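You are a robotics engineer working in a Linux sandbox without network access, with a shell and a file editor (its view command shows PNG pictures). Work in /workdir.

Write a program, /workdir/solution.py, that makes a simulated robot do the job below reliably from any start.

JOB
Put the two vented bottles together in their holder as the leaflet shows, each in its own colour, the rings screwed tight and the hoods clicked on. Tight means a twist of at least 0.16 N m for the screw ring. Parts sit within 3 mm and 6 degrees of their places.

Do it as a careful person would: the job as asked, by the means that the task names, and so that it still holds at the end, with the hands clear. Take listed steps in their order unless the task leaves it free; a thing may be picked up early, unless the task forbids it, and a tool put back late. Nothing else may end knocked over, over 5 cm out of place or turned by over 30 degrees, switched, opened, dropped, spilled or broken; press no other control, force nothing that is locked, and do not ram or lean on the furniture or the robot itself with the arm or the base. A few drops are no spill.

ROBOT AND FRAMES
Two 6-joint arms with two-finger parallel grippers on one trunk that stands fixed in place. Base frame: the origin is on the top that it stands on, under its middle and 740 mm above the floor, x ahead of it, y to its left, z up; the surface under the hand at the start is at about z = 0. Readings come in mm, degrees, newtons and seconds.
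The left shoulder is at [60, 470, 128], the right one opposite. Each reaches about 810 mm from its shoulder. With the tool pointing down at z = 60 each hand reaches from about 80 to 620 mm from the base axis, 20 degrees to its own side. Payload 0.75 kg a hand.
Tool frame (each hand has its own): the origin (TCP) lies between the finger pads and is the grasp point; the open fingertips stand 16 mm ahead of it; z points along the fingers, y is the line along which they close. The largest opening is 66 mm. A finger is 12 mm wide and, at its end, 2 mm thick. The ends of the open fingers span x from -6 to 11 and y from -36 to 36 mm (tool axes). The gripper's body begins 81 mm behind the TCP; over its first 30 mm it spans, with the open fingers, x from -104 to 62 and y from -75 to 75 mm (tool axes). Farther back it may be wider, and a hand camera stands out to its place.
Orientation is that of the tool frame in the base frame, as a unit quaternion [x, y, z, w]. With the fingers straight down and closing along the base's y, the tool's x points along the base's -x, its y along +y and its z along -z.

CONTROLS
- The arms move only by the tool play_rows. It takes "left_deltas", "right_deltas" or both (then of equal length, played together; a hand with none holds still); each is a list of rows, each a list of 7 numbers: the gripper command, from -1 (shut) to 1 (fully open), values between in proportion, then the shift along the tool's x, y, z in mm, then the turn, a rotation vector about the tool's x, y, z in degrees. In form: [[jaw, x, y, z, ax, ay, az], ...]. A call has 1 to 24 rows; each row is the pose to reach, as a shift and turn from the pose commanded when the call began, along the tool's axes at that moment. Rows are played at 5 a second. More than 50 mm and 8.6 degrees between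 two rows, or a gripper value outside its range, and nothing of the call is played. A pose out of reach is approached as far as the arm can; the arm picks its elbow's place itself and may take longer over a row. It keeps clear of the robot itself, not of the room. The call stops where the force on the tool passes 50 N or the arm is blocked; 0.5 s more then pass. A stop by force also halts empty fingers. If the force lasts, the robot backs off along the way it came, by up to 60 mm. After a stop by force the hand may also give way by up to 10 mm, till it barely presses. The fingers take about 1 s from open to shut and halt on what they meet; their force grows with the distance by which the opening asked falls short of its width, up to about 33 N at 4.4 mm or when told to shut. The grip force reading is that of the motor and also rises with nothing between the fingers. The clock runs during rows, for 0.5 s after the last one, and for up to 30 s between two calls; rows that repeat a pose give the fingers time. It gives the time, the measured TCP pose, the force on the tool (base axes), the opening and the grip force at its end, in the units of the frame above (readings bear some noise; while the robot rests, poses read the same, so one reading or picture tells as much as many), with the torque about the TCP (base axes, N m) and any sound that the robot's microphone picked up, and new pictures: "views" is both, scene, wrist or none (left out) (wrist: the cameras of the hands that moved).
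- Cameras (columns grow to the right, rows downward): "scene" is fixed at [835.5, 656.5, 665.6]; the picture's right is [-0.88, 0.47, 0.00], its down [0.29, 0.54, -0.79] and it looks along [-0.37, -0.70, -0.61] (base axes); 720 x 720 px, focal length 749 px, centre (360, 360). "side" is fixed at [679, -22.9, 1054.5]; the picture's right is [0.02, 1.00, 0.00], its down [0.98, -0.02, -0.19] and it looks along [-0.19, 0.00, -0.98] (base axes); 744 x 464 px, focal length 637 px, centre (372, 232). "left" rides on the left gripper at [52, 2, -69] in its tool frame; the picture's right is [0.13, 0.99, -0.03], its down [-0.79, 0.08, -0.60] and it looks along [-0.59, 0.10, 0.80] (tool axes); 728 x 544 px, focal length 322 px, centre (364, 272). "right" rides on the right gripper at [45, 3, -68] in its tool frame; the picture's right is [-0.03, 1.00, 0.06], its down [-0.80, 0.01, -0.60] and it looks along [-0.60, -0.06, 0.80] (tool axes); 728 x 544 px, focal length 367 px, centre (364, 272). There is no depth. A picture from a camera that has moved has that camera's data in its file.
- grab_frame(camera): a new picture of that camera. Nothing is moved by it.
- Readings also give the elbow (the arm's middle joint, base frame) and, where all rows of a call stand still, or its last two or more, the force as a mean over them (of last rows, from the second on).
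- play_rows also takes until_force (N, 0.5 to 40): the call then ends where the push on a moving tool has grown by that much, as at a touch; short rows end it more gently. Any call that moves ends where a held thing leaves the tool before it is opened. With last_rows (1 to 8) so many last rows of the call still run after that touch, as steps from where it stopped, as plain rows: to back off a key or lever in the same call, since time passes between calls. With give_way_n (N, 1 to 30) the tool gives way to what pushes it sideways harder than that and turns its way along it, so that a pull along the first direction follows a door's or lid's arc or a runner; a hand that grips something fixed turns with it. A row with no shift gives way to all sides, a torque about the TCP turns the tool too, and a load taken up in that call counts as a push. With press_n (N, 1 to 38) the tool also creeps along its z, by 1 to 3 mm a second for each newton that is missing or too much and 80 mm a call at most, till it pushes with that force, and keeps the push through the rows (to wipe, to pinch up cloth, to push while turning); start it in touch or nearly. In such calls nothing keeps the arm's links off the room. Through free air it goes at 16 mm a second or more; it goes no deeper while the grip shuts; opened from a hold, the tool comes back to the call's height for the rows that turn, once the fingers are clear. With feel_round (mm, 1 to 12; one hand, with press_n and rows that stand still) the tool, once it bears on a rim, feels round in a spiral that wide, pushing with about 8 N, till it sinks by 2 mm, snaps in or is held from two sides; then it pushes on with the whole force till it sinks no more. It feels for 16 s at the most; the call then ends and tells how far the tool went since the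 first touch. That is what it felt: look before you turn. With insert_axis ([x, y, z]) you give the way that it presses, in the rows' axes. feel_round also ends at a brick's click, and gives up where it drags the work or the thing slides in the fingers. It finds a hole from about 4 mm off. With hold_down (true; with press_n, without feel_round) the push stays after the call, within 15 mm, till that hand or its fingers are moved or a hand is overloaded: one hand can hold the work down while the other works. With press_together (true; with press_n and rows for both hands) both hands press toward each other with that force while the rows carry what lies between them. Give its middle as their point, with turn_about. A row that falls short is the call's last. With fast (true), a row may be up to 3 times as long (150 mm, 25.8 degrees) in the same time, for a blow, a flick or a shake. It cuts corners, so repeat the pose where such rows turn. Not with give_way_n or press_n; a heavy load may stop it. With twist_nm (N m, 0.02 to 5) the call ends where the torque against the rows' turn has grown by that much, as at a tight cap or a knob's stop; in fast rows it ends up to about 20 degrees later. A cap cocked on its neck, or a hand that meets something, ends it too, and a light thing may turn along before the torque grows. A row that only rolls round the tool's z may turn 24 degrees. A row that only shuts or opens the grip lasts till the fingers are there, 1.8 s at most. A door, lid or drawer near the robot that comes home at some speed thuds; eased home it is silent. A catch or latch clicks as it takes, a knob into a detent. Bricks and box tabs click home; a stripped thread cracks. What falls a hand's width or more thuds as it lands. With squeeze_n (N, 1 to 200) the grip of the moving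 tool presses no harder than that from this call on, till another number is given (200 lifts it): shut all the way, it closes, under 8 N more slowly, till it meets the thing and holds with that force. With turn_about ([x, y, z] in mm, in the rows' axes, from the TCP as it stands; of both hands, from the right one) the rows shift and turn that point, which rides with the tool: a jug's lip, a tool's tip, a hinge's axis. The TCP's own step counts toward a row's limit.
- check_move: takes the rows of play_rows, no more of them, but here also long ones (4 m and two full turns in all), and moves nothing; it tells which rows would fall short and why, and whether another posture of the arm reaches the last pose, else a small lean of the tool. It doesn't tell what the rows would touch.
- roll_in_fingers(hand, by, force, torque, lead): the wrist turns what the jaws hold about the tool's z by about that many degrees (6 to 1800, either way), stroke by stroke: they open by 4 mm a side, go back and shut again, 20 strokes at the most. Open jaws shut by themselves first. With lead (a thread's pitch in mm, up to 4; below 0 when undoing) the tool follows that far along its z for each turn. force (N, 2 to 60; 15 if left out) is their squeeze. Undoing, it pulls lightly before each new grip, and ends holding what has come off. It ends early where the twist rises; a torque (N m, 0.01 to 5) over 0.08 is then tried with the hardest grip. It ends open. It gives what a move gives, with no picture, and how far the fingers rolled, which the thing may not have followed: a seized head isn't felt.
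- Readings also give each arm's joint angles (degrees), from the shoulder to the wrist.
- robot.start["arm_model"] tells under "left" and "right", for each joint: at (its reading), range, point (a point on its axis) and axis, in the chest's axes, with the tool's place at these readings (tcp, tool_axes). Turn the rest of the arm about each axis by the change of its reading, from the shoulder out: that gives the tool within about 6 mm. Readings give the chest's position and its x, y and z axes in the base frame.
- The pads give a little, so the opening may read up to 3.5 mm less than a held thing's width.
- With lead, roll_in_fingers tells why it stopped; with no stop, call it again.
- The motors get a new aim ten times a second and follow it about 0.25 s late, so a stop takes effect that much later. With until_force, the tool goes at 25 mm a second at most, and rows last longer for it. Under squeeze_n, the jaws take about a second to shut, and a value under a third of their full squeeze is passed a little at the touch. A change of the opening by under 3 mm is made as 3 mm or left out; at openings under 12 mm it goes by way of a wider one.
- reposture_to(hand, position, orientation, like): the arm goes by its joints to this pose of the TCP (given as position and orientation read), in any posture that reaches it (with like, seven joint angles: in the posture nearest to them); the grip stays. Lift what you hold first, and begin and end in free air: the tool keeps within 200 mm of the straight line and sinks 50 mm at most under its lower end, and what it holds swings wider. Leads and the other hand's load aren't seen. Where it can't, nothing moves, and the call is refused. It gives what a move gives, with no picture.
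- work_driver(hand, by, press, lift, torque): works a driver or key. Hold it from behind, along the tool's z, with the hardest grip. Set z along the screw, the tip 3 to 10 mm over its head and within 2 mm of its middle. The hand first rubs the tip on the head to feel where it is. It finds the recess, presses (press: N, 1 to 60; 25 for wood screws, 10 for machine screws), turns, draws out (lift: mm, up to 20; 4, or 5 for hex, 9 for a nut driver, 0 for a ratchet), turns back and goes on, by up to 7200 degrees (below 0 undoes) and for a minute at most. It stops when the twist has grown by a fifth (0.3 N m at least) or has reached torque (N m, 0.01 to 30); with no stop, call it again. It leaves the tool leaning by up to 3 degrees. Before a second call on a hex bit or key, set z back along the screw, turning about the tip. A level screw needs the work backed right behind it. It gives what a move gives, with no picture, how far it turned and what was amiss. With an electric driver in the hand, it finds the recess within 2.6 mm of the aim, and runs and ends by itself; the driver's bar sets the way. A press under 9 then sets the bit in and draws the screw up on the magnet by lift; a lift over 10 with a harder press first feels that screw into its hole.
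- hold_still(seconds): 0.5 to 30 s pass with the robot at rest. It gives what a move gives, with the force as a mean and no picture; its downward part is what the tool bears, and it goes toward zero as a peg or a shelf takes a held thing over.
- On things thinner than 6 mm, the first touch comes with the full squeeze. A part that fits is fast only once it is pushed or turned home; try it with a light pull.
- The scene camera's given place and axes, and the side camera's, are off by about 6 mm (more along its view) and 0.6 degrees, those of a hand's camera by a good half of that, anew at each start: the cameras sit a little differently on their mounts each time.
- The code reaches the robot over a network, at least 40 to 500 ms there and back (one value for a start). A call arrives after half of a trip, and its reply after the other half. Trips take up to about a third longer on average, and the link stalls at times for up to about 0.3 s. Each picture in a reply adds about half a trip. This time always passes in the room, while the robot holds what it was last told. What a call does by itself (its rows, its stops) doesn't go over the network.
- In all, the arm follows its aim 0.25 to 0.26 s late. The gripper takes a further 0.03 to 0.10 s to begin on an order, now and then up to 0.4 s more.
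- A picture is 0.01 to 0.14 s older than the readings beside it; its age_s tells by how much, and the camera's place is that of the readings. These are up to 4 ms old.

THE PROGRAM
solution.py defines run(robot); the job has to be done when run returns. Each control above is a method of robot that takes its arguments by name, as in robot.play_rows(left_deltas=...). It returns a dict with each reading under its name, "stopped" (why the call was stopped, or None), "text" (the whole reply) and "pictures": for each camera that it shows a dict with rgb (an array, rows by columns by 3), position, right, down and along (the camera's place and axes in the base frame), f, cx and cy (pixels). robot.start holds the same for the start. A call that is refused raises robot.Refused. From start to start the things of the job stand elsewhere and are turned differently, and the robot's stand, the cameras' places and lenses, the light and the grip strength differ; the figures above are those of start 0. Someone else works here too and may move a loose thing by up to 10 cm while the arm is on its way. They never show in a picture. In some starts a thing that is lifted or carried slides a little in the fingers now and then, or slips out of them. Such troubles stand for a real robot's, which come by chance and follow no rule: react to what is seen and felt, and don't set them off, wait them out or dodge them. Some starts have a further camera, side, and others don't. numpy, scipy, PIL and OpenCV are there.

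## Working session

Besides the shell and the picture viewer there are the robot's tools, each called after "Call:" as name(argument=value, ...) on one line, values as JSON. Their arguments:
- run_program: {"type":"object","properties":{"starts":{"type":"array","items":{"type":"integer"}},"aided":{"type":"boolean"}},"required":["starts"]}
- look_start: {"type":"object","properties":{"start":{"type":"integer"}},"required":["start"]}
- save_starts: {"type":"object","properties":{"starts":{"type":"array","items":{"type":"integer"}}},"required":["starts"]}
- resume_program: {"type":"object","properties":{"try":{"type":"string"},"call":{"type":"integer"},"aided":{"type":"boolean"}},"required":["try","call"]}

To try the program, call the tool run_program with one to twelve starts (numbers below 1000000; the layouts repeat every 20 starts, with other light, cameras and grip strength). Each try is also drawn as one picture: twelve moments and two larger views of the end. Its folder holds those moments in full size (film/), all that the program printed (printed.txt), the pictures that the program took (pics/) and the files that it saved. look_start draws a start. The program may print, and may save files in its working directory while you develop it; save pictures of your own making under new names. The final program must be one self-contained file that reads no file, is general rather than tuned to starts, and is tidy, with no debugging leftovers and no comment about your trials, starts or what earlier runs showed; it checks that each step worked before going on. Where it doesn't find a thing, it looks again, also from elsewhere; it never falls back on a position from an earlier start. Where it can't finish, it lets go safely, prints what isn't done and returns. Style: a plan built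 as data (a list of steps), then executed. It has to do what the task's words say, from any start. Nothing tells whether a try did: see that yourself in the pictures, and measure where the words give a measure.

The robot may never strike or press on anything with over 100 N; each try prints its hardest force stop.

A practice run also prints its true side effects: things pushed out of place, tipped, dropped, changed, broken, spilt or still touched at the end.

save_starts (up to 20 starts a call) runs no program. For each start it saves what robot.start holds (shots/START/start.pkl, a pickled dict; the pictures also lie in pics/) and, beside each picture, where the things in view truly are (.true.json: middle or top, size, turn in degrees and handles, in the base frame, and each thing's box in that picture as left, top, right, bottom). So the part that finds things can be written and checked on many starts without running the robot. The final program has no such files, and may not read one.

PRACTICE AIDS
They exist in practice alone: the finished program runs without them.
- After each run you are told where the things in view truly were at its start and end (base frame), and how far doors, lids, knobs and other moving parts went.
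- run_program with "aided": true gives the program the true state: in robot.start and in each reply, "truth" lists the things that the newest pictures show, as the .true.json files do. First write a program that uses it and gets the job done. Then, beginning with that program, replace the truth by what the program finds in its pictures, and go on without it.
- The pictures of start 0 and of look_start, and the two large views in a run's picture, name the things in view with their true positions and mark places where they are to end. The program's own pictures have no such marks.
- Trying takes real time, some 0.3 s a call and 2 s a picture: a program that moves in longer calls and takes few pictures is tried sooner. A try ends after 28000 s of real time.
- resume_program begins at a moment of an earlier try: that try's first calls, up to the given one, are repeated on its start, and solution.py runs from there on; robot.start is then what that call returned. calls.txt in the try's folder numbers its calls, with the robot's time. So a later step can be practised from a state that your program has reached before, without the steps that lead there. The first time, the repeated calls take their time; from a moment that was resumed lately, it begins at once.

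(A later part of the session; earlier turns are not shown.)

```bash
cd /workdir && cat src/00_head* src/10_kin* src/20_shapes*
```

```text
"""Puts two vented bottles together in their holder.

The hands' cameras are matched against the outlines of the known shapes. That gives the places of
the things and, at the same time, the errors of the arms. Lengths are in mm and angles in degrees.
Poses are 4 x 4 matrices in the base frame, or stacks of them.
"""
import copy
import itertools
from dataclasses import dataclass
from functools import partial
from typing import Callable

import cv2
import numpy as np
from scipy.spatial import cKDTree
from scipy.spatial.transform import Rotation


class Trouble(Exception):
    """A step did not work out."""


# ---------------------------------------------------------------- geometry

X, Y, Z = np.eye(3)
norm = np.linalg.norm


def unit(v):
    return v / np.maximum(norm(v, axis=-1, keepdims=True), 1e-9)


def ramp(value, zero, one):
    return np.clip((value - zero) / (one - zero), 0, 1)


def pose(rotation=np.eye(3), position=(0, 0, 0)):
    m = np.zeros(np.broadcast_shapes(np.shape(rotation)[:-2], np.shape(position)[:-1]) + (4, 4))
    m[..., :3, :3], m[..., :3, 3], m[..., 3, 3] = rotation, position, 1
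    return m


def shift(v):
    return pose(position=v)


def rot(vector):
    """The rotation matrix of a rotation vector."""
    rotation = Rotation.from_rotvec(np.radians(vector).reshape(-1, 3))
    return rotation.as_matrix().reshape(np.shape(vector) + (3,))


def rotvec(m):
    return np.degrees(Rotation.from_matrix(m[..., :3, :3]).as_rotvec())


def spin(axis, degrees):
    return pose(rot(np.multiply.outer(degrees, axis)))


def inv(m):
    back = m[..., :3, :3].swapaxes(-1, -2)
    return pose(back, -(back @ m[..., :3, 3:])[..., 0])


def apply(m, points):
    offset = m[..., :3, 3] if np.ndim(points) == 1 else m[..., None, :3, 3]
    return points @ m[..., :3, :3].swapaxes(-1, -2) + offset


def tilt(m):
    """The angle between a pose's z and straight up."""
    return np.degrees(np.arccos(np.clip(m[..., 2, 2], -1, 1)))


def bearing(v):
    return np.degrees(np.arctan2(v[..., 1], v[..., 0]))


def levelled(m):
    """The nearest pose whose z points straight up."""
    return pose(rot(unit(np.cross(m[:3, 2], Z)) * tilt(m)) @ m[:3, :3], m[:3, 3])


def nudged(m, step):
    """A pose shifted by the first half of a step and turned about its origin by the second."""
    return pose(rot(step[..., 3:]) @ m[:3, :3], m[:3, 3] + step[..., :3])


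def gap(a, b):
    """The step that nudges pose a into pose b."""
    return np.r_[b[:3, 3] - a[:3, 3], rotvec(b[:3, :3] @ a[:3, :3].T)]


def squared_up(axes, position):
    """The pose that has these rounded axes."""
    u, _, v = np.linalg.svd(np.transpose(axes))
    return pose(u @ v, position)


def hinges(axes, pivots):
    """As columns, the twists of one degree about each axis."""
    return np.radians(np.c_[np.cross(pivots, axes), axes]).T


def nudge_twists(frame, pivot):
    """As columns, the twists of a nudge in a frame's axes."""
    axes = frame[:3, :3].T
    return np.c_[np.c_[axes, np.zeros((3, 3))].T, hinges(axes, pivot)]


def grid(*ranges):
    return np.stack(np.meshgrid(*ranges, indexing="ij"), -1).reshape(-1, len(ranges)).astype(float)


def eased(rows):
    """Shares of a way that would take so many rows at full pace, with a gentle start and end."""
    return (1 - np.cos(np.linspace(0, np.pi, int(rows * np.pi / 2) + 2)[1:, None])) / 2


# ---------------------------------------------------------------- kinematics

class Chain:
    """A six-joint arm with a ball wrist. Its angles are zero with the arm stretched along x."""

    AXES = (Z, Y, Y, X, Y, X)
    TOOL = pose(np.array([-Z, Y, X]).T)

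    def __init__(self, model, chest):
        self.real = [i for i, (low, high) in enumerate(model["range"]) if high > low]
        points, axes, at, ranges = (np.array(model[key])[self.real]
                                    for key in ("point", "axis", "at", "range"))
        self.shoulder = points[1] + chest
        self.upper, self.fore = norm(points[2] - points[1]), norm(points[4] - points[2])
        self.hand = norm(model["tcp"] - points[4])
        angles = self.solve(squared_up(model["tool_axes"], model["tcp"] + chest))
        self.sign = np.sign((self.joints(angles)[0] * axes).sum(1))
        self.zero = angles - self.sign * at
        self.low, self.high = np.sort(ranges.T * self.sign + self.zero, 0)

    def from_reading(self, reading):
        return np.array(reading)[self.real] * self.sign + self.zero

    def to_reading(self, angles):
        reading = np.zeros(7)
        reading[self.real] = (angles - self.zero) * self.sign
        return reading.tolist()

    def frames(self, angles):
        """The frame at the far end of each link."""
        frame, frames = shift(self.shoulder), []
        lengths = (0, self.upper, self.fore, 0, 0, self.hand)
        for axis, angle, length in zip(self.AXES, np.moveaxis(angles, -1, 0), lengths):
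            frame = frame @ spin(axis, angle) @ shift(X * length)
            frames.append(frame)
        return frames

    def joints(self, angles):
        """The axes of the joints, and a point on each."""
        frames = self.frames(angles)
        return (np.array([frame[:3, :3] @ axis for frame, axis in zip(frames, self.AXES)]),
                np.array([self.shoulder] + [frame[:3, 3] for frame in frames[:-1]]))

    def tool(self, angles):
        return self.frames(angles)[-1] @ self.TOOL

    def solve(self, tool):
        """The angles that give a tool pose with the elbow up, or come near it with the elbow at 10."""
        x, y, z = np.moveaxis(apply(tool, -Z * self.hand) - self.shoulder, -1, 0)
        cosine = (x * x + y * y + z * z - self.upper ** 2 - self.fore ** 2) / (2 * self.upper * self.fore)
        waist, elbow = np.arctan2(y, x), np.arccos(np.clip(cosine, -1, np.cos(np.radians(10))))
        lift = (np.arctan2(-z, np.hypot(x, y))
                - np.arctan2(self.fore * np.sin(elbow), self.upper + self.fore * np.cos(elbow)))
        forearm = spin(Z, np.degrees(waist)) @ spin(Y, np.degrees(lift + elbow))
        r = np.moveaxis(inv(forearm) @ tool @ inv(self.TOOL), (-2, -1), (0, 1))
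        wrist = np.arctan2(r[1, 0], -r[2, 0]), np.arccos(np.clip(r[0, 0], -1, 1)), np.arctan2(r[0, 1], r[0, 2])
        return np.degrees(np.stack([waist, lift, elbow, *wrist], -1))


# ---------------------------------------------------------------- shapes

CIRCLE = apply(spin(Z, np.arange(0.1, 360, 7.5)), X)


class Piece:
    """A convex solid: a profile of (radius, height) turned about z, and pulled apart by a stretch.

    A bore (radius, floor) hollows it from above. A backdrop never hides another piece.
    """

    def __init__(self, *profile, tint=None, stretch=(0, 0), place=np.eye(4), bore=None, backdrop=False):
        self.tint, self.stretch, self.bore, self.backdrop = tint, stretch, bore, backdrop
        self.into = inv(place)
        self.points = apply(place, np.concatenate(
            [CIRCLE * radius + np.sign(CIRCLE) * (*stretch, 0) + Z * height for radius, height in profile]))
        corners = np.array([(0, profile[0][1]), *profile, (0, profile[-1][1])], float)
        self.normals = unit(np.diff(corners, axis=0)[:, ::-1] * (1, -1))
        self.offsets = (self.normals * corners[:-1]).sum(1)

    def distance(self, points):
        local = apply(self.into, points)
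        radius, height = norm(np.maximum(abs(local[:, :2]) - self.stretch, 0), axis=1), local[:, 2]
        distance = (self.normals @ [radius, height] - self.offsets[:, None]).max(0)
        if self.bore:
            distance = np.maximum(distance, np.minimum(self.bore[0] - radius, height - self.bore[1]))
        return distance


class Border:
    """A circle (radius, height) where a tint begins, on a face with the given outward direction."""

    def __init__(self, at, toward, outward, tint=None, centre=(0, 0, 0)):
        self.tint = tint
        self.points = CIRCLE * at[0] + Z * at[1] + centre
        self.toward = CIRCLE * toward[0] + Z * toward[1]
        self.outward = CIRCLE * outward[0] + Z * outward[1]


class Shape:
    """A kind of thing at its nominal size, with the tilts at which it can rest on a table."""

    def __init__(self, name, pieces, borders=(), rests=(0,), scales=True):
        self.name, self.pieces, self.borders, self.rests, self.scales = name, pieces, borders, rests, scales
        self.points = np.concatenate([piece.points for piece in pieces])
        self.height = self.points[:, 2].max()
        self.middle = Z * self.height / 2
        self.extent = norm(self.points - self.middle, axis=1).max()
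        self.radius = norm(self.points[:, :2], axis=1).max()
        self.round = not any(any(piece.stretch) for piece in pieces)

    def resting(self, rest, scale):
        """Its pose when it rests at a tilt on z = 0, with its middle over the origin."""
        lying = spin(Y, rest) @ shift(-self.middle * scale)
        return shift(-Z * apply(lying, self.points * scale)[:, 2].min()) @ lying

    def attitudes(self, rests, scale):
        """Its resting poses, turned in all the ways that can be told apart."""
        for rest in rests:
            yaws = np.arange(0, 360, 15 if rest % 180 else 360) if self.round else np.arange(50, 131, 4)
            yield from spin(Z, yaws) @ self.resting(rest, scale)


TRAY_FLOOR, TRAY_RIM, PLATE = 3.5, 11.0, 6.0
WELL_OFFSET, WELL_FLOOR, WELL_WALL = 57.0, 8.0, 29.2
SOCKET = (0, 50, 0)
LEAFLET_FACE = shift((0, -96, 5)) @ spin(X, 60) @ shift(Y * 155)

BOTTLE = Shape("bottle", [Piece((24, 0), (26.7, 3), (26.7, 75), (21.2, 86), bore=(18, 2), tint="clear"),
                          Piece((21.2, 86), (21.2, 99), bore=(18, 2), tint="clear")],
               [Border((27, 64.5), (0, 1), (1, 0)), Border((27, 76), (0, -1), (1, 0))], rests=(0, 90, 180))
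VENT = Shape("vent", [Piece((3.7, 0), (3.7, 66.5)), Piece((15.6, 66.5), (17, 71.5)),
                      Piece((21, 71.5), (21, 74)), Piece((11, 74), (11, 84), (10, 85.6))],
             rests=(0, 76, 86, 134, 180))
TEAT = Shape("teat", [Piece((21, 0), (21, 2.5)), Piece((16.6, 2.5), (16.6, 11), (13.8, 15.7), (6.1, 23)),
                      Piece((6.1, 23), (6.1, 35), (4.2, 38.5), (0.5, 40))], rests=(0, 113))
RING = Shape("ring", [Piece((26.3, 0), (26.3, 15.5), (22.7, 21), bore=(17, -99))],
             [Border((17, 21), (1, 0), (0, 1)), Border((23, 0), (1, 0), (0, -1))], rests=(0, 90, 180))
HOOD = Shape("hood", [Piece((25.2, 0), (24.8, 10), (24.2, 17), (23.1, 23), (21.5, 28), (18.7, 33),
                            (14.9, 36.4), (7, 39.3), (0.5, 40))], rests=(0, 100, 140, 180))
HOLDER = Shape("holder", [Piece((3, 0), (3, PLATE), stretch=(102, 45), backdrop=True)]
               + [Piece((30.6, PLATE), (30.6, 32), place=shift(X * x), bore=(27.6, WELL_FLOOR), tint="clear")
                  for x in (-WELL_OFFSET, WELL_OFFSET)])
TRAY = Shape("tray", [Piece((12, 0), (14, TRAY_RIM), stretch=(126, 86), bore=(11, TRAY_FLOOR), backdrop=True),
                      Piece((7, 3), (7, 49), place=shift(SOCKET), tint="clear")])
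LEAFLET = Shape("leaflet", [Piece((1, 0), (1, 2), stretch=(209, 95), backdrop=True),
                            Piece((1, -2), (1, 0), stretch=(209, 142), place=LEAFLET_FACE, backdrop=True)],
                scales=False)

OPEN, TIP, PAD = 66.0, 16.4, 4.0  # widest opening, z of the fingertips, x of the middle of the pads
# Cuts through a finger: z, least x, greatest x, thickness.
FINGER = np.array([(TIP, -1.3, 8.6, 2), (-42, -11, 23.5, 15), (-58, -14, 38, 36), (-81, -14, 44, 42)])
# Balls that cover the gripper's body, the box on its back and the wrist: x, y, z, radius.
PALM = np.array([*((x, y, -102, 23) for x in (-10, 15, 40) for y in (-54, -27, 0, 27, 54)),
                 (-55, 0, -125, 30), (-85, 0, -115, 36), (0, 0, -145, 38), (0, 0, -190, 38)], float)


def finger_cuts(opening, sign, z):
    """For each z, six points round one finger, in the tool frame."""
    low, high, thick = (np.interp(-z, -FINGER[:, 0], column) for column in FINGER.T[1:])
    return np.stack([np.c_[x, sign * (opening / 2 + y), z]
                     for x in (low, (low + high) / 2, high) for y in (0 * thick, thick)], 1)
```

```bash
cd /workdir && cat src/30_belief* src/40_arm*
```

```text
# ---------------------------------------------------------------- what is known

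class Belief:
    """All unknown errors: their best values, and their mean and covariance before the newest look."""

    def __init__(self):
        self.value, self.mean, self.covariance = np.zeros(0), np.zeros(0), np.zeros((0, 0))

    def add(self, spread):
        block = np.arange(len(self.value), len(self.value) + len(spread))
        self.value, self.mean, self.covariance = (
            np.pad(array, (0, len(spread))) for array in (self.value, self.mean, self.covariance))
        self.forget(block, spread)
        return block

    def forget(self, block, spread):
        """Drops what pictures told about these unknowns, but keeps their values as a first guess."""
        self.mean[block] = self.covariance[block] = self.covariance[:, block] = 0
        self.loosen(block, spread)

    def restart(self, block, spread):
        self.value[block] = 0
        self.forget(block, spread)

    def loosen(self, block, spread):
        self.covariance[block, block] += np.square(spread)

    def posterior(self, information):
        covariance = np.linalg.solve(np.eye(len(self.value)) + self.covariance @ information, self.covariance)
        return (covariance + covariance.T) / 2

    def improve(self, information, pull):
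        self.value = self.mean + self.posterior(information) @ (pull + information @ (self.value - self.mean))

    def accept(self, information):
        self.mean, self.covariance = self.value.copy(), self.posterior(information)


@dataclass
class Evidence:
    """How much outline should show in some views, and how much was found; a whole one counts 1."""

    shown: float = 0.0
    found: float = 0.0

    def __add__(self, other):
        return Evidence(self.shown + other.shown, self.found + other.found)

    @property
    def support(self):
        return self.found / max(self.shown, 1e-6)

    @property
    def lacking(self):
        return self.shown > 0.45 and self.support < 0.25


class Thing:
    """A thing, at an uncertain pose on its parent: the table, the holder or an arm."""

    def __init__(self, world, shape, tint):
        self.world, self.shape, self.tint = world, shape, tint
        self.block = world.belief.add(np.zeros(6))
        self.parent = self.anchor = None
        self.seen, self.covered, self.evidence = False, False, Evidence()

    def __str__(self):
        return self.shape.name if self.tint == "pale" else f"{self.tint} {self.shape.name}"

    def attach(self, parent, at, spread):
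        self.parent, self.anchor, self.seen = parent, inv(parent.pose) @ at, True
        self.world.belief.restart(self.block, spread)

    @property
    def known(self):
        return self.seen and (self.parent.known if isinstance(self.parent, Thing) else True)

    @property
    def scale(self):
        return self.world.scale if self.shape.scales else 1.0

    @property
    def local(self):
        middle = shift(self.shape.middle)
        return nudged(self.anchor @ middle, self.world.belief.value[self.block]) @ inv(middle)

    @property
    def pose(self):
        return self.parent.pose @ self.local

    @property
    def middle(self):
        return apply(self.pose, self.shape.middle * self.scale)

    def points(self, at):
        return apply(at, self.shape.points * self.scale)

    def shake(self):
        """Allows for it having shifted a little on its parent."""
        if isinstance(self.parent, Thing):
            self.parent.shake()
        spreads = {Arm: (1.5, 0.2, 1.5, 0.5, 3, 0.5), Table: (1.5, 1.5, 0, 0, 0, 1), Thing: (0.4, 0.4, 0.1, 0.4, 0.4, 0)}
        self.world.belief.loosen(self.block, spreads[type(self.parent)])

    def twists(self):
        """How each unknown moves it."""
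        twists = self.parent.twists()
        twists[:, self.block] = nudge_twists(self.parent.pose, apply(self.pose, self.shape.middle))
        return twists

    def distance(self, points, cutoff=70.0):
        """How far points lie from it; all that is farther than the cutoff counts as that far."""
        local = apply(inv(self.pose), points) / self.scale
        near = np.square(local - self.shape.middle).sum(-1) < (self.shape.extent + cutoff) ** 2
        distance = np.full(near.shape, cutoff)
        if near.any():
            distance[near] = np.min([piece.distance(local[near]) for piece in self.shape.pieces], 0) * self.scale
        return distance


class Table:
    """The level top on which everything stands."""

    SPREAD = (7.0,)

    def __init__(self, belief):
        self.belief, self.block = belief, belief.add(self.SPREAD)

    @property
    def height(self):
        return self.belief.value[self.block[0]]

    @property
    def pose(self):
        return shift(Z * self.height)

    def twists(self):
        twists = np.zeros((6, len(self.belief.value)))
        twists[2, self.block] = 1
        return twists


# ---------------------------------------------------------------- arms

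DOWN = spin(Y, 180)
ROLL = np.eye(6)[5]


def pointing(position, toward, lean=0.0, roll=0.0):
    """A tool pose with the fingers leaning from straight down toward a heading."""
    return shift(position) @ spin(Z, toward) @ spin(Y, -lean) @ DOWN @ spin(Z, roll)


def smooth(path):
    """Whether no joint leaps between the postures of a path."""
    return abs(np.diff(path, axis=0)).max() < 25


def camera_pose(picture):
    return squared_up([picture["right"], picture["down"], picture["along"]], picture["position"])


class Arm:
    """One arm. It speaks of true poses, and makes up for its joints' offsets, sag and friction."""

    # Spread of the lasting errors: joint offsets, the pose of the foot, the pose of the camera.
    SPREAD = (1.2, 1, 1, 3, 2.5, 3, 4, 4, 4, 0.3, 0.3, 0.3, 4, 4, 4, 0.3, 0.3, 0.3)
    WOBBLE = (0.03, 0.05, 0.06, 0.1, 0.1, 0.1)  # what the joint offsets change by with posture
    SLOP = np.array([0.06, 0.2, 0.3, 0.1, 0.15, 0.2])  # how far off its goal a moved joint comes to rest
    STIFFNESS = np.radians([43, 265, 227, 78, 37, 10.4])  # N m for each degree
    DRAG = 0.05  # N m of the last joint's friction that show in the torque

    def __init__(self, robot, side, belief):
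        self.robot, self.side, self.belief = robot, side, belief
        self.sign = 1 if side == "left" else -1
        self.chain = Chain(robot.start["arm_model"][side], np.array(robot.start["chest position"]))
        self.low = np.maximum(self.chain.low + 4, [-150, -150, 15, -170, 10, -180])
        self.high = np.minimum(self.chain.high - 4, [150, 25, 155, 170, 125, 180])
        self.block = belief.add(self.SPREAD)
        self.wobbles = itertools.cycle([belief.add(self.WOBBLE) for _ in range(10)])
        self.wobble = next(self.wobbles)
        self.trim, self.white = np.zeros((2, 6)), np.ones(3, np.float32)
        self.opening, self.grasped, self.held, self.heard = OPEN, 0, None, ""
        self.note(robot.start)
        self.mount = inv(self.chain.tool(self.angles)) @ camera_pose(robot.start["pictures"][side])
        self.aim, self.aim_known = self.angles - self.band(self.angles).mean(0), False

    def note(self, reply):
        self.reply = reply
        self.heard += str(reply.get("heard", ""))
        read = pose(Rotation.from_quat(self.reading("orientation")).as_matrix(), self.reading("position"))
        told, solved = self.chain.from_reading(self.reading("joint angles")), self.chain.solve(read)
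        self.angles = solved if abs(solved - told).max() < 1.5 else told

    def reading(self, name):
        return self.reply[f"{self.side}_{name}"]

    def photograph(self):
        picture = self.robot.grab_frame(camera=self.side)["pictures"][self.side]
        self.angles = self.chain.solve(camera_pose(picture) @ inv(self.mount))
        self.wobble = next(self.wobbles)
        self.belief.restart(self.wobble, self.WOBBLE)
        return picture

    @property
    def offsets(self):
        return self.belief.value[self.block[:6]] + self.belief.value[self.wobble]

    @property
    def foot(self):
        shoulder = shift(self.chain.shoulder)
        return nudged(shoulder, self.belief.value[self.block[6:12]]) @ inv(shoulder)

    def tool_at(self, angles):
        return self.foot @ self.chain.tool(angles + self.offsets)

    @property
    def pose(self):
        return self.tool_at(self.angles)

    @property
    def camera(self):
        return self.pose @ nudged(self.mount, self.belief.value[self.block[12:]])

    def twists(self):
        """How each unknown moves the tool."""
        twists, foot = np.zeros((6, len(self.belief.value))), self.foot
        axes, pivots = self.chain.joints(self.angles + self.offsets)
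        twists[:, self.block[:6]] = twists[:, self.wobble] = hinges(axes @ foot[:3, :3].T, apply(foot, pivots))
        twists[:, self.block[6:12]] = nudge_twists(np.eye(4), apply(foot, self.chain.shoulder))
        return twists

    def camera_twists(self):
        twists = self.twists()
        twists[:, self.block[12:]] = nudge_twists(self.pose, self.camera[:3, 3])
        return twists

    def angles_for(self, tool):
        return self.chain.solve(inv(self.foot) @ tool) - self.offsets

    def allows(self, angles, margin=0):
        return ((angles > self.low + margin) & (angles < self.high - margin)).all(-1)

    def nearest(self, tool):
        """The posture that comes nearest to a tool pose."""
        return np.clip(self.angles_for(tool), self.chain.low + 5, self.chain.high - 5)

    def rise(self, angles, height):
        """A path straight up from a posture, as nearly as the arm can."""
        return np.r_[[angles], self.nearest(shift(Z * height * eased(height / 30)) @ self.tool_at(angles))]

    def body(self, angles, opening):
        """Centres and radii of balls that cover the fingers, the hand and the links."""
        cuts = np.array([TIP, 11, 5, -2, -10, -20, -30, -42, -50, -58, -70, -81])
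        fingers = np.reshape([finger_cuts(opening, sign, cuts) for sign in (-1, 1)], (-1, 3))
        frames = [self.foot @ frame for frame in self.chain.frames(angles + self.offsets)]
        link = np.outer(np.arange(0, -240, -30), X)
        centres = [apply(frames[5] @ Chain.TOOL, np.r_[fingers, PALM[:, :3]]),
                   apply(frames[2], link - X * 30), apply(frames[1], link)]
        return np.concatenate(centres, -2), np.r_[np.zeros(len(fingers)), PALM[:, 3], np.full(2 * len(link), 36)]

    def band(self, angles):
        """Where the joints come to rest against their aim, after rising (row 0) or falling (row 1)."""
        upper, fore = np.cos(np.radians([angles[1], angles[1] + angles[2]]))
        load = upper + fore
        return self.trim + [[-0.3, 0.54 * load - 0.4, 0.3 * fore, -0.2, -0.1, -0.2],
                            [0.3, 1.3 * load - 0.15, 1.15 * fore, 0.2, 0.3, 0.2]]

    def jump(self, angles):
        """Lets the robot find its own way to a posture, which also tells what the motors aim at."""
        aim = angles - self.band(angles).mean(0)
        target = self.chain.tool(aim)
        self.note(self.robot.reposture_to(
            hand=self.side, position=target[:3, 3].tolist(), like=self.chain.to_reading(aim),
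            orientation=Rotation.from_matrix(target[:3, :3]).as_quat().tolist()))
        self.aim, self.aim_known = aim, True
        self.check()

    def play(self, aims, **options):
        """Plays one row for each set of joint aims."""
        for chunk in np.array_split(aims, -(-len(aims) // 24)):
            steps = inv(self.chain.tool(self.aim)) @ self.chain.tool(chunk)
            rows = np.c_[np.full(len(chunk), 2 * self.opening / OPEN - 1), steps[:, :3, 3], rotvec(steps)]
            self.note(self.robot.play_rows(**{f"{self.side}_deltas": rows.tolist()}, **options))
            self.aim = chunk[-1]
            self.check()

    def check(self):
        if self.reply["stopped"] or "out of reach" in self.reply["text"]:
            self.aim, self.aim_known = self.angles - self.band(self.angles).mean(0), False
            raise Trouble(f"the {self.side} arm stopped: {self.reply['stopped'] or 'out of reach'}")

    def follow(self, path, free=True):
        """Brings the joints along a path, aiming past each posture by what friction holds back.

        In free air, what is left over at the end teaches how much that is.
        """
        start = reached = self.angles
        way, aims = np.zeros(6, int), []
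        for angles in path:
            moving = abs(angles - reached) > self.SLOP / 3
            way = np.where(moving, angles < reached, way)
            reached, band = np.where(moving, angles, reached), self.band(angles)
            aims.append(reached - np.where(reached != start, band[way, range(6)], band.mean(0)))
        self.play(aims + aims[-1:])
        if free:
            miss = np.clip(self.angles - reached, -0.6, 0.6) * (reached != start)
            self.trim = np.clip(self.trim + miss * np.where(way == [[0], [1]], 0.4, 0.15), -1.5, 1.5)

    def route(self, start, goal):
        """A path that eases from one posture to another, at a pace that rows allow."""
        tools = self.chain.tool(np.linspace(start, goal, 21))
        steps = inv(tools[:-1]) @ tools[1:]
        rows = 20 * max(norm(steps[:, :3, 3], axis=1).max() / 32, norm(rotvec(steps), axis=1).max() / 6.5)
        return start + (goal - start) * eased(rows)

    def move(self, target, pace=20.0, free=True):
        """Goes straight to a pose, by at most so many mm a row."""
        way = gap(self.pose, target)
        path = self.nearest(nudged(self.pose, way * eased(max(norm(way[:3]) / pace, norm(way[3:]) / 5))))
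        if norm(gap(self.tool_at(path[-1]), target)) > 3 or not smooth([self.angles, *path]):
            raise Trouble(f"the {self.side} arm does not reach")
        self.follow(path, free)

    def inch(self, target, point, free=True):
        """Goes a short way toward a pose, by only those joints that get a point there most surely.

        Tells whether moving was worth it at all.
        """
        weights, choices = (1, 1, 0.4, 0.5, 0.5, 0.2), grid(*[(0, 1)] * 6)
        axes, pivots = self.chain.joints(self.angles)
        levers = apply(self.chain.tool(self.angles), point) - pivots
        effects = np.c_[np.radians(np.cross(axes, levers)), axes] * weights
        miss = gap(self.pose @ shift(point), target @ shift(point))
        steps = (miss * weights) @ np.linalg.pinv(effects * choices[..., None])
        cost = (np.square(steps @ effects - miss * weights).sum(1) + 0.03 * np.square(steps).sum(1)
                + choices @ np.square(self.SLOP * norm(effects, axis=1)) + 0.25 * choices.any(1))
        if cost.argmin():
            self.follow(self.angles + steps[cost.argmin()] * eased(norm(miss) / 6), free)
        return cost.argmin() > 0

    def settle(self, target, point):
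        """Corrects the pose in free air until the readings agree with a target."""
        for _ in range(4):
            if not self.inch(target, point):
                break

    def push(self, at, force):
        """Pushes down with a force, held up over a pose by what the tool bears on."""
        angles = self.angles_for(shift(Z * (self.pose[2, 3] - at[2, 3])) @ at)
        axes, pivots = self.chain.joints(angles)
        torques = (np.cross(self.chain.tool(angles)[:3, 3] - pivots, -Z * force) * axes).sum(1) / 1000
        aim = np.where(ROLL, self.angles, angles + torques / self.STIFFNESS) - self.band(angles).mean(0)
        self.play([*np.linspace(self.aim, aim, 5)[1:], aim])

    def relax(self):
        """Stops pushing against anything."""
        low, high = self.angles - self.band(self.angles)[::-1]
        if abs(self.aim - np.clip(self.aim, low, high)).max() > 0.5:
            self.play(self.route(self.aim, (low + high) / 2))

    def roll(self, degrees):
        """Turns the last joint alone. Tells the torque about the vertical that is read afterwards."""
        self.play(np.linspace(self.aim, self.aim + ROLL * degrees, int(abs(degrees) / 18) + 2)[1:])
        return self.reading("ft_torque")[2]

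    def open(self, opening=OPEN):
        if opening != self.opening:
            self.opening = opening
            self.play([self.aim])

    def shut(self, squeeze):
        self.opening = 0
        self.play([self.aim], squeeze_n=squeeze)
        self.grasped = self.reading("width")
        return self.grasped

    def lost_hold(self):
        self.play([self.aim] * 3)
        return self.reading("width") < 0.6 * self.grasped
```

```bash
cd /workdir && cat src/50_view*
```

```text
# ---------------------------------------------------------------- pictures

# For each colour: its hue, the half-width of its hues, and its least saturation.
HUES = {"blue": (222, 18, 0.4), "latex": (40, 16, 0.22), "teal": (172, 22, 0.3), "orange": (20, 14, 0.42)}
SIGHT = 520.0  # how far from a camera things are sought and judged
WAYS = apply(spin(Z, np.arange(0, 360, 22.5)), X)[:, :2].astype(np.float32)


def sample(image, pixels):
    """The image's values at pixels (..., 2), interpolated."""
    rows = pixels.reshape(-1, pixels.shape[-2], 2).astype(np.float32)
    values = cv2.remap(image, rows, None, cv2.INTER_LINEAR, borderMode=cv2.BORDER_REPLICATE)
    return values.reshape(pixels.shape[:-1] + image.shape[2:])


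@dataclass
class Outline:
    """Points where a tint should end in a picture, with the outward direction in that picture."""

    tint: str
    points: np.ndarray
    normals: np.ndarray

    def only(self, keep):
        return Outline(self.tint, self.points[keep], self.normals[keep])


class Silhouette:
    """The polygon that a convex solid fills in a picture."""

    def __init__(self, view, owner, points, tint, backdrop=False):
        self.view, self.owner, self.tint, self.backdrop = view, owner, tint, backdrop
        self.distance = norm(points.mean(0) - view.camera[:3, 3])
        pixels, _ = view.project(points)
        order = cv2.convexHull(pixels.astype(np.float32), returnPoints=False)[:, 0]
        order = np.r_[order, order[0]]
        self.corners, self.pixels = points[order], pixels[order]
        self.normals = unit(np.diff(self.pixels, axis=0)[:, ::-1] * (1, -1))
        self.offsets = (self.normals * self.pixels[:-1]).sum(1)
        self.low, self.high = self.pixels.min(0) - 4, self.pixels.max(0) + 4

    def covers(self, pixels, margin):
        return (pixels @ self.normals.T - self.offsets).max(1) < margin

    def outline(self):
        lengths = norm(np.diff(self.corners if self.backdrop else self.pixels, axis=0), axis=1)
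        ends = np.r_[0, np.cumsum(lengths)]
        along = np.arange(0.01, ends[-1], max(4, ends[-1] / (200 if self.backdrop else 80)))
        side = np.searchsorted(ends, along) - 1
        part = ((along - ends[side]) / lengths[side])[:, None]
        return Outline(self.tint, self.corners[side] * (1 - part) + self.corners[side + 1] * part,
                       self.normals[side])


class View:
    """A picture from a hand's camera, with the state of both arms when it was taken."""

    def __init__(self, arm, other):
        picture = arm.photograph()
        self.arm, self.other = copy.copy(arm), copy.copy(other)
        self.raw, self.focal = picture["rgb"], picture["f"]
        self.centre = np.array([picture["cx"], picture["cy"]]) - 0.5
        self.size = np.array(self.raw.shape[1::-1])
        self.develop()
        self.aim()

    def develop(self):
        """Balances the picture's white, and works out how well each pixel has each tint."""
        self.rgb = cv2.GaussianBlur(self.raw.astype(np.float32), (0, 0), 0.6) / self.arm.white
        hue, saturation, value = cv2.split(cv2.cvtColor(self.rgb / 255, cv2.COLOR_RGB2HSV))
        lit, warmth = ramp(value, 0.08, 0.16), (self.rgb[..., 0] - self.rgb[..., 2]) / (255 * value + 10)
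        tints = {name: lit * ramp(abs((hue - centre + 180) % 360 - 180), width + 10, width)
                 * ramp(saturation, least - 0.12, least) for name, (centre, width, least) in HUES.items()}
        tints["pale"] = tints["clear"] = lit * ramp(warmth, 0.24, 0.14) * ramp(saturation, 0.5, 0.38)
        tints["dark"] = ramp(value, 0.45, 0.3)
        self.tints = {name: (255 * match).astype(np.uint8) for name, match in tints.items()}
        self.fringes = {}

    def aim(self):
        self.camera = self.arm.camera

    def project(self, points):
        local = (points - self.camera[:3, 3]) @ self.camera[:3, :3]
        depth = np.maximum(local[..., 2:], 3)
        return local[..., :2] / depth * self.focal + self.centre, depth[..., 0]

    def shows(self, pixels, free):
        column, row = np.moveaxis(np.clip(pixels, 0, self.size - 1).astype(int), -1, 0)
        return free[row, column]

    def tinted(self, pixels, tint):
        return sample(self.tints[tint], pixels) / 255

    def fringe(self, tint, slack):
        """For each outward direction and each cell of slack pixels, how well a tint ends near there."""
        if (tint, slack) not in self.fringes:
            across, down = (cv2.Sobel(self.rgb, -1, *order, scale=0.25) for order in ((1, 0), (0, 1)))
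            xx, xy, yy = (np.einsum("ijk,ijk->ij", a, b) for a, b in ((across, across), (across, down), (down, down)))
            layers, match, cell = [], self.tints[tint] / np.float32(255), np.ones((slack + 1, slack + 1), np.uint8)
            for x, y in WAYS:
                along = np.maximum(x * x * xx + 2 * x * y * xy + y * y * yy, 0)
                edge = ramp(np.sqrt(along) - np.sqrt(abs(xx + yy - along)), 3, 14)
                step = np.rint([2.2 * y, 2.2 * x]).astype(int)
                edge *= np.roll(match, step, (0, 1)) * (1 - 0.5 * np.roll(match, -2 * step, (0, 1)))
                layers.append(cv2.GaussianBlur(cv2.dilate(edge, cell)[::slack, ::slack], (3, 3), 0.7))
            self.fringes = {(tint, slack): (255 * np.array(layers)).astype(np.uint8)}
        return self.fringes[tint, slack]

    def busy(self, points, radius, tint, slack, free):
        """Whether a tint ends anywhere within a radius of each point."""
        edges = cv2.blur(self.fringe(tint, slack).max(0) * free[::slack, ::slack], (9, 9)) > 38
        apart = cv2.distanceTransform((~edges).astype(np.uint8), cv2.DIST_L2, 3).clip(0, 1e4) * slack
        pixels, depth = self.project(points)
        nearest = np.clip(pixels, 0, self.size - 1)
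        off = (sample(apart, nearest / slack) + norm(pixels - nearest, axis=1)) * depth / self.focal
        return (off < radius) & (depth > 20) & (norm(points - self.camera[:3, 3], axis=1) < SIGHT + radius / 2)

    def match(self, outline, points, slack, free):
        """How well an outline fits at each of many sets of points, and how much of it shows there."""
        pixels, _ = self.project(points)
        column, row = np.moveaxis(np.clip(pixels, 0, self.size - slack).round().astype(int), -1, 0)
        way = np.rint(bearing(outline.normals) / 22.5).astype(int) % 16
        shown = free[row, column]
        fringe = self.fringe(outline.tint, slack)[way, (row + slack // 2) // slack, (column + slack // 2) // slack]
        return (fringe * shown).mean(-1) / 255, shown.mean(-1)

    def silhouettes(self, thing, at):
        solids = [(piece, apply(at, piece.points * thing.scale)) for piece in thing.shape.pieces]
        pixels, depth = self.project(np.concatenate([points for _, points in solids]))
        ahead = pixels[depth > 15]
        if len(ahead) < 0.7 * len(pixels) or (ahead.max(0) < 0).any() or (ahead.min(0) > self.size).any():
            return []
        return [Silhouette(self, thing, self.cropped(points), piece.tint or thing.tint, piece.backdrop)
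                for piece, points in solids]

    def cropped(self, points):
        """The corners of that part of a convex solid which lies ahead of the camera."""
        depth = (points - self.camera[:3, 3]) @ self.camera[:3, 2] - 40
        ahead, behind = np.flatnonzero(depth > 0), np.flatnonzero(depth <= 0)
        if not len(behind) or not len(ahead):
            return points
        a, b = grid(ahead[::6], behind[::6]).astype(int).T
        return np.r_[points[ahead], points[a] + (points[b] - points[a]) * (depth[a] / (depth[a] - depth[b]))[:, None]]

    def free(self, silhouettes=()):
        """The pixels, away from the frame, that show neither the robot nor one of these silhouettes."""
        mask = np.pad(np.ones(self.size[::-1] - 14, np.uint8), 7)
        fingers = [Silhouette(self, None, cuts[i:i + 2].reshape(-1, 3), "dark") for sign in (-1, 1)
                   for cuts in [apply(self.arm.pose, finger_cuts(self.arm.reading("width"), sign, FINGER[:, 0]))]
                   for i in range(2)]
        for silhouette in [*fingers, *silhouettes]:
            polygon = np.clip(silhouette.pixels, -20000, 20000).astype(np.int32)
            cv2.fillPoly(mask, [polygon], 0)
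            cv2.polylines(mask, [polygon], True, 0, 9 if silhouette in fingers else 3)
        centres, radii = self.other.body(self.other.angles, self.other.reading("width"))
        for pixel, depth, radius in zip(*self.project(centres), radii):
            if depth > 60:
                cv2.circle(mask, pixel.astype(int).tolist(), int(max(radius, 4) * self.focal / depth), 0, -1)
        return mask > 0

    def outlines(self, thing, at, silhouettes):
        """For each tint, the outline of a thing that the silhouettes leave in sight, and its share."""
        own = [silhouette for silhouette in silhouettes if silhouette.owner is thing]
        lines = [(silhouette, silhouette.outline()) for silhouette in own]
        lines += [(None, self.border(border, thing, at)) for border in thing.shape.borders if own]
        kept = {}
        for source, line in lines:
            if not len(line.points):
                continue
            pixels, _ = self.project(line.points)
            inner, hidden = np.zeros((2, len(pixels)), bool)
            low, high, base = pixels.min(0), pixels.max(0), source or own[0]
            for other in silhouettes:
                if other is source or (other.low > high).any() or (other.high < low).any():
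                    continue
                if other.owner is thing:
                    if source and other.backdrop <= source.backdrop:
                        inner |= other.covers(pixels, 1)
                elif not other.backdrop and (base.backdrop or other.distance < base.distance
                                             or line.tint in (other.tint, "clear")):
                    hidden |= other.covers(pixels, 3)
            kept.setdefault(line.tint, []).append((line.points[~inner], line.normals[~inner], hidden[~inner]))
        merged = {tint: [np.concatenate(arrays) for arrays in zip(*parts)] for tint, parts in kept.items()}
        return {tint: (Outline(tint, points, normals).only(~hidden), len(points))
                for tint, (points, normals, hidden) in merged.items()}

    def filling(self, thing):
        """How well points inside a thing's solid pieces have its tint."""
        points = [(s.outline().points + 1.5 * s.corners.mean(0)) / 2.5
                  for s, piece in zip(self.silhouettes(thing, thing.pose), thing.shape.pieces)
                  if s.tint == thing.tint and (piece.backdrop or not piece.bore)]
        if not points:
            return []
        pixels = self.project(np.concatenate(points))[0]
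        return self.tinted(pixels, thing.tint)[self.shows(pixels, self.free())]

    def border(self, border, thing, at):
        points = apply(at, border.points * thing.scale)
        pixels, _ = self.project(points)
        normals = unit((np.roll(pixels, 1, 0) - np.roll(pixels, -1, 0))[:, ::-1] * (1, -1))
        inside, _ = self.project(points + border.toward @ at[:3, :3].T)
        normals *= np.sign((normals * (pixels - inside)).sum(1, keepdims=True))
        facing = (unit(self.camera[:3, 3] - points) * (border.outward @ at[:3, :3].T)).sum(1) > 0.15
        return Outline(border.tint or thing.tint, points, normals).only(facing)

    def fingertips(self):
        """The ends and the far edges of the pads."""
        points, normals, tool = [], [], self.arm.pose
        for sign in (-1, 1):
            near, far, back = ([x, sign * self.arm.reading("width") / 2, z]
                               for z, x in (FINGER[0, [0, 2]], FINGER[0, :2], FINGER[1, :2]))
            for edge, third in ((np.linspace(near, far, 16)[2:-2], back), (np.linspace(far, back, 24)[1:-6], near)):
                pixels, _ = self.project(apply(tool, np.array([edge[0], edge[-1], third])))
                normal = unit((pixels[1] - pixels[0])[::-1] * (1, -1))
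                points.append(apply(tool, edge))
                normals.append(np.tile(normal * np.sign(normal @ (pixels[0] - pixels[2])), (len(edge), 1)))
        return Outline("dark", np.concatenate(points), np.concatenate(normals))

    def measure(self, outline, reach):
        """How far outward of each outline point its tint truly ends, and how distinctly."""
        pixels, _ = self.project(outline.points)
        steps = np.arange(-reach - 4, reach + 4.1, 0.5)
        probes = pixels[:, None] + outline.normals[:, None] * steps[:, None]
        aside = outline.normals[:, None, ::-1] * (1, -1)
        colours = (sample(self.rgb, probes + aside * 0.7) + sample(self.rgb, probes - aside * 0.7)) / 2
        match, slope = self.tinted(probes, outline.tint), np.zeros(probes.shape[:2])
        slope[:, 2:-2] = norm(colours[:, 4:] - colours[:, :-4], axis=2)
        i, rows = np.arange(8, len(steps) - 8), np.arange(len(pixels))
        inside, outside = (match[:, i - 3] + match[:, i - 5]) / 2, (match[:, i + 5] + match[:, i + 8]) / 2
        peak = (slope[:, i] >= slope[:, i - 1]) & (slope[:, i] >= slope[:, i + 1])
        merit = peak * np.sqrt(slope[:, i]) * inside * (1 - 0.7 * outside) * np.exp(-0.5 * (steps[i] / reach) ** 2)
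        best = merit.argmax(1)
        before, top, after = (slope[rows, i[best] + k] for k in (-1, 0, 1))
        fine = np.clip(0.25 * (before - after) / np.minimum(before - 2 * top + after, -1e-6), -0.5, 0.5)
        edge = probes[rows, i[best], None]
        skew = norm(sample(self.rgb, edge + aside) - sample(self.rgb, edge - aside), axis=2)[:, 0] / (top + 1)
        contrast = norm(colours[rows, i[best] - 4] - colours[rows, i[best] + 4], axis=1)
        quality = (peak * inside * (1 - outside * (0.7 if outline.tint == "pale" else 0.1)))[rows, best]
        return steps[i[best]] + fine, quality * ramp(contrast, 8, 20) * ramp(skew, 0.7, 0.35)

    def wrenches(self, outline):
        """How many pixels outward each outline point goes for each entry of a twist."""
        pixels, depth = self.project(outline.points)
        local = np.c_[outline.normals * self.focal, -(outline.normals * (pixels - self.centre)).sum(1)]
        gain = local / depth[:, None] @ self.camera[:3, :3].T
        return np.c_[gain, np.cross(outline.points, gain)]
```

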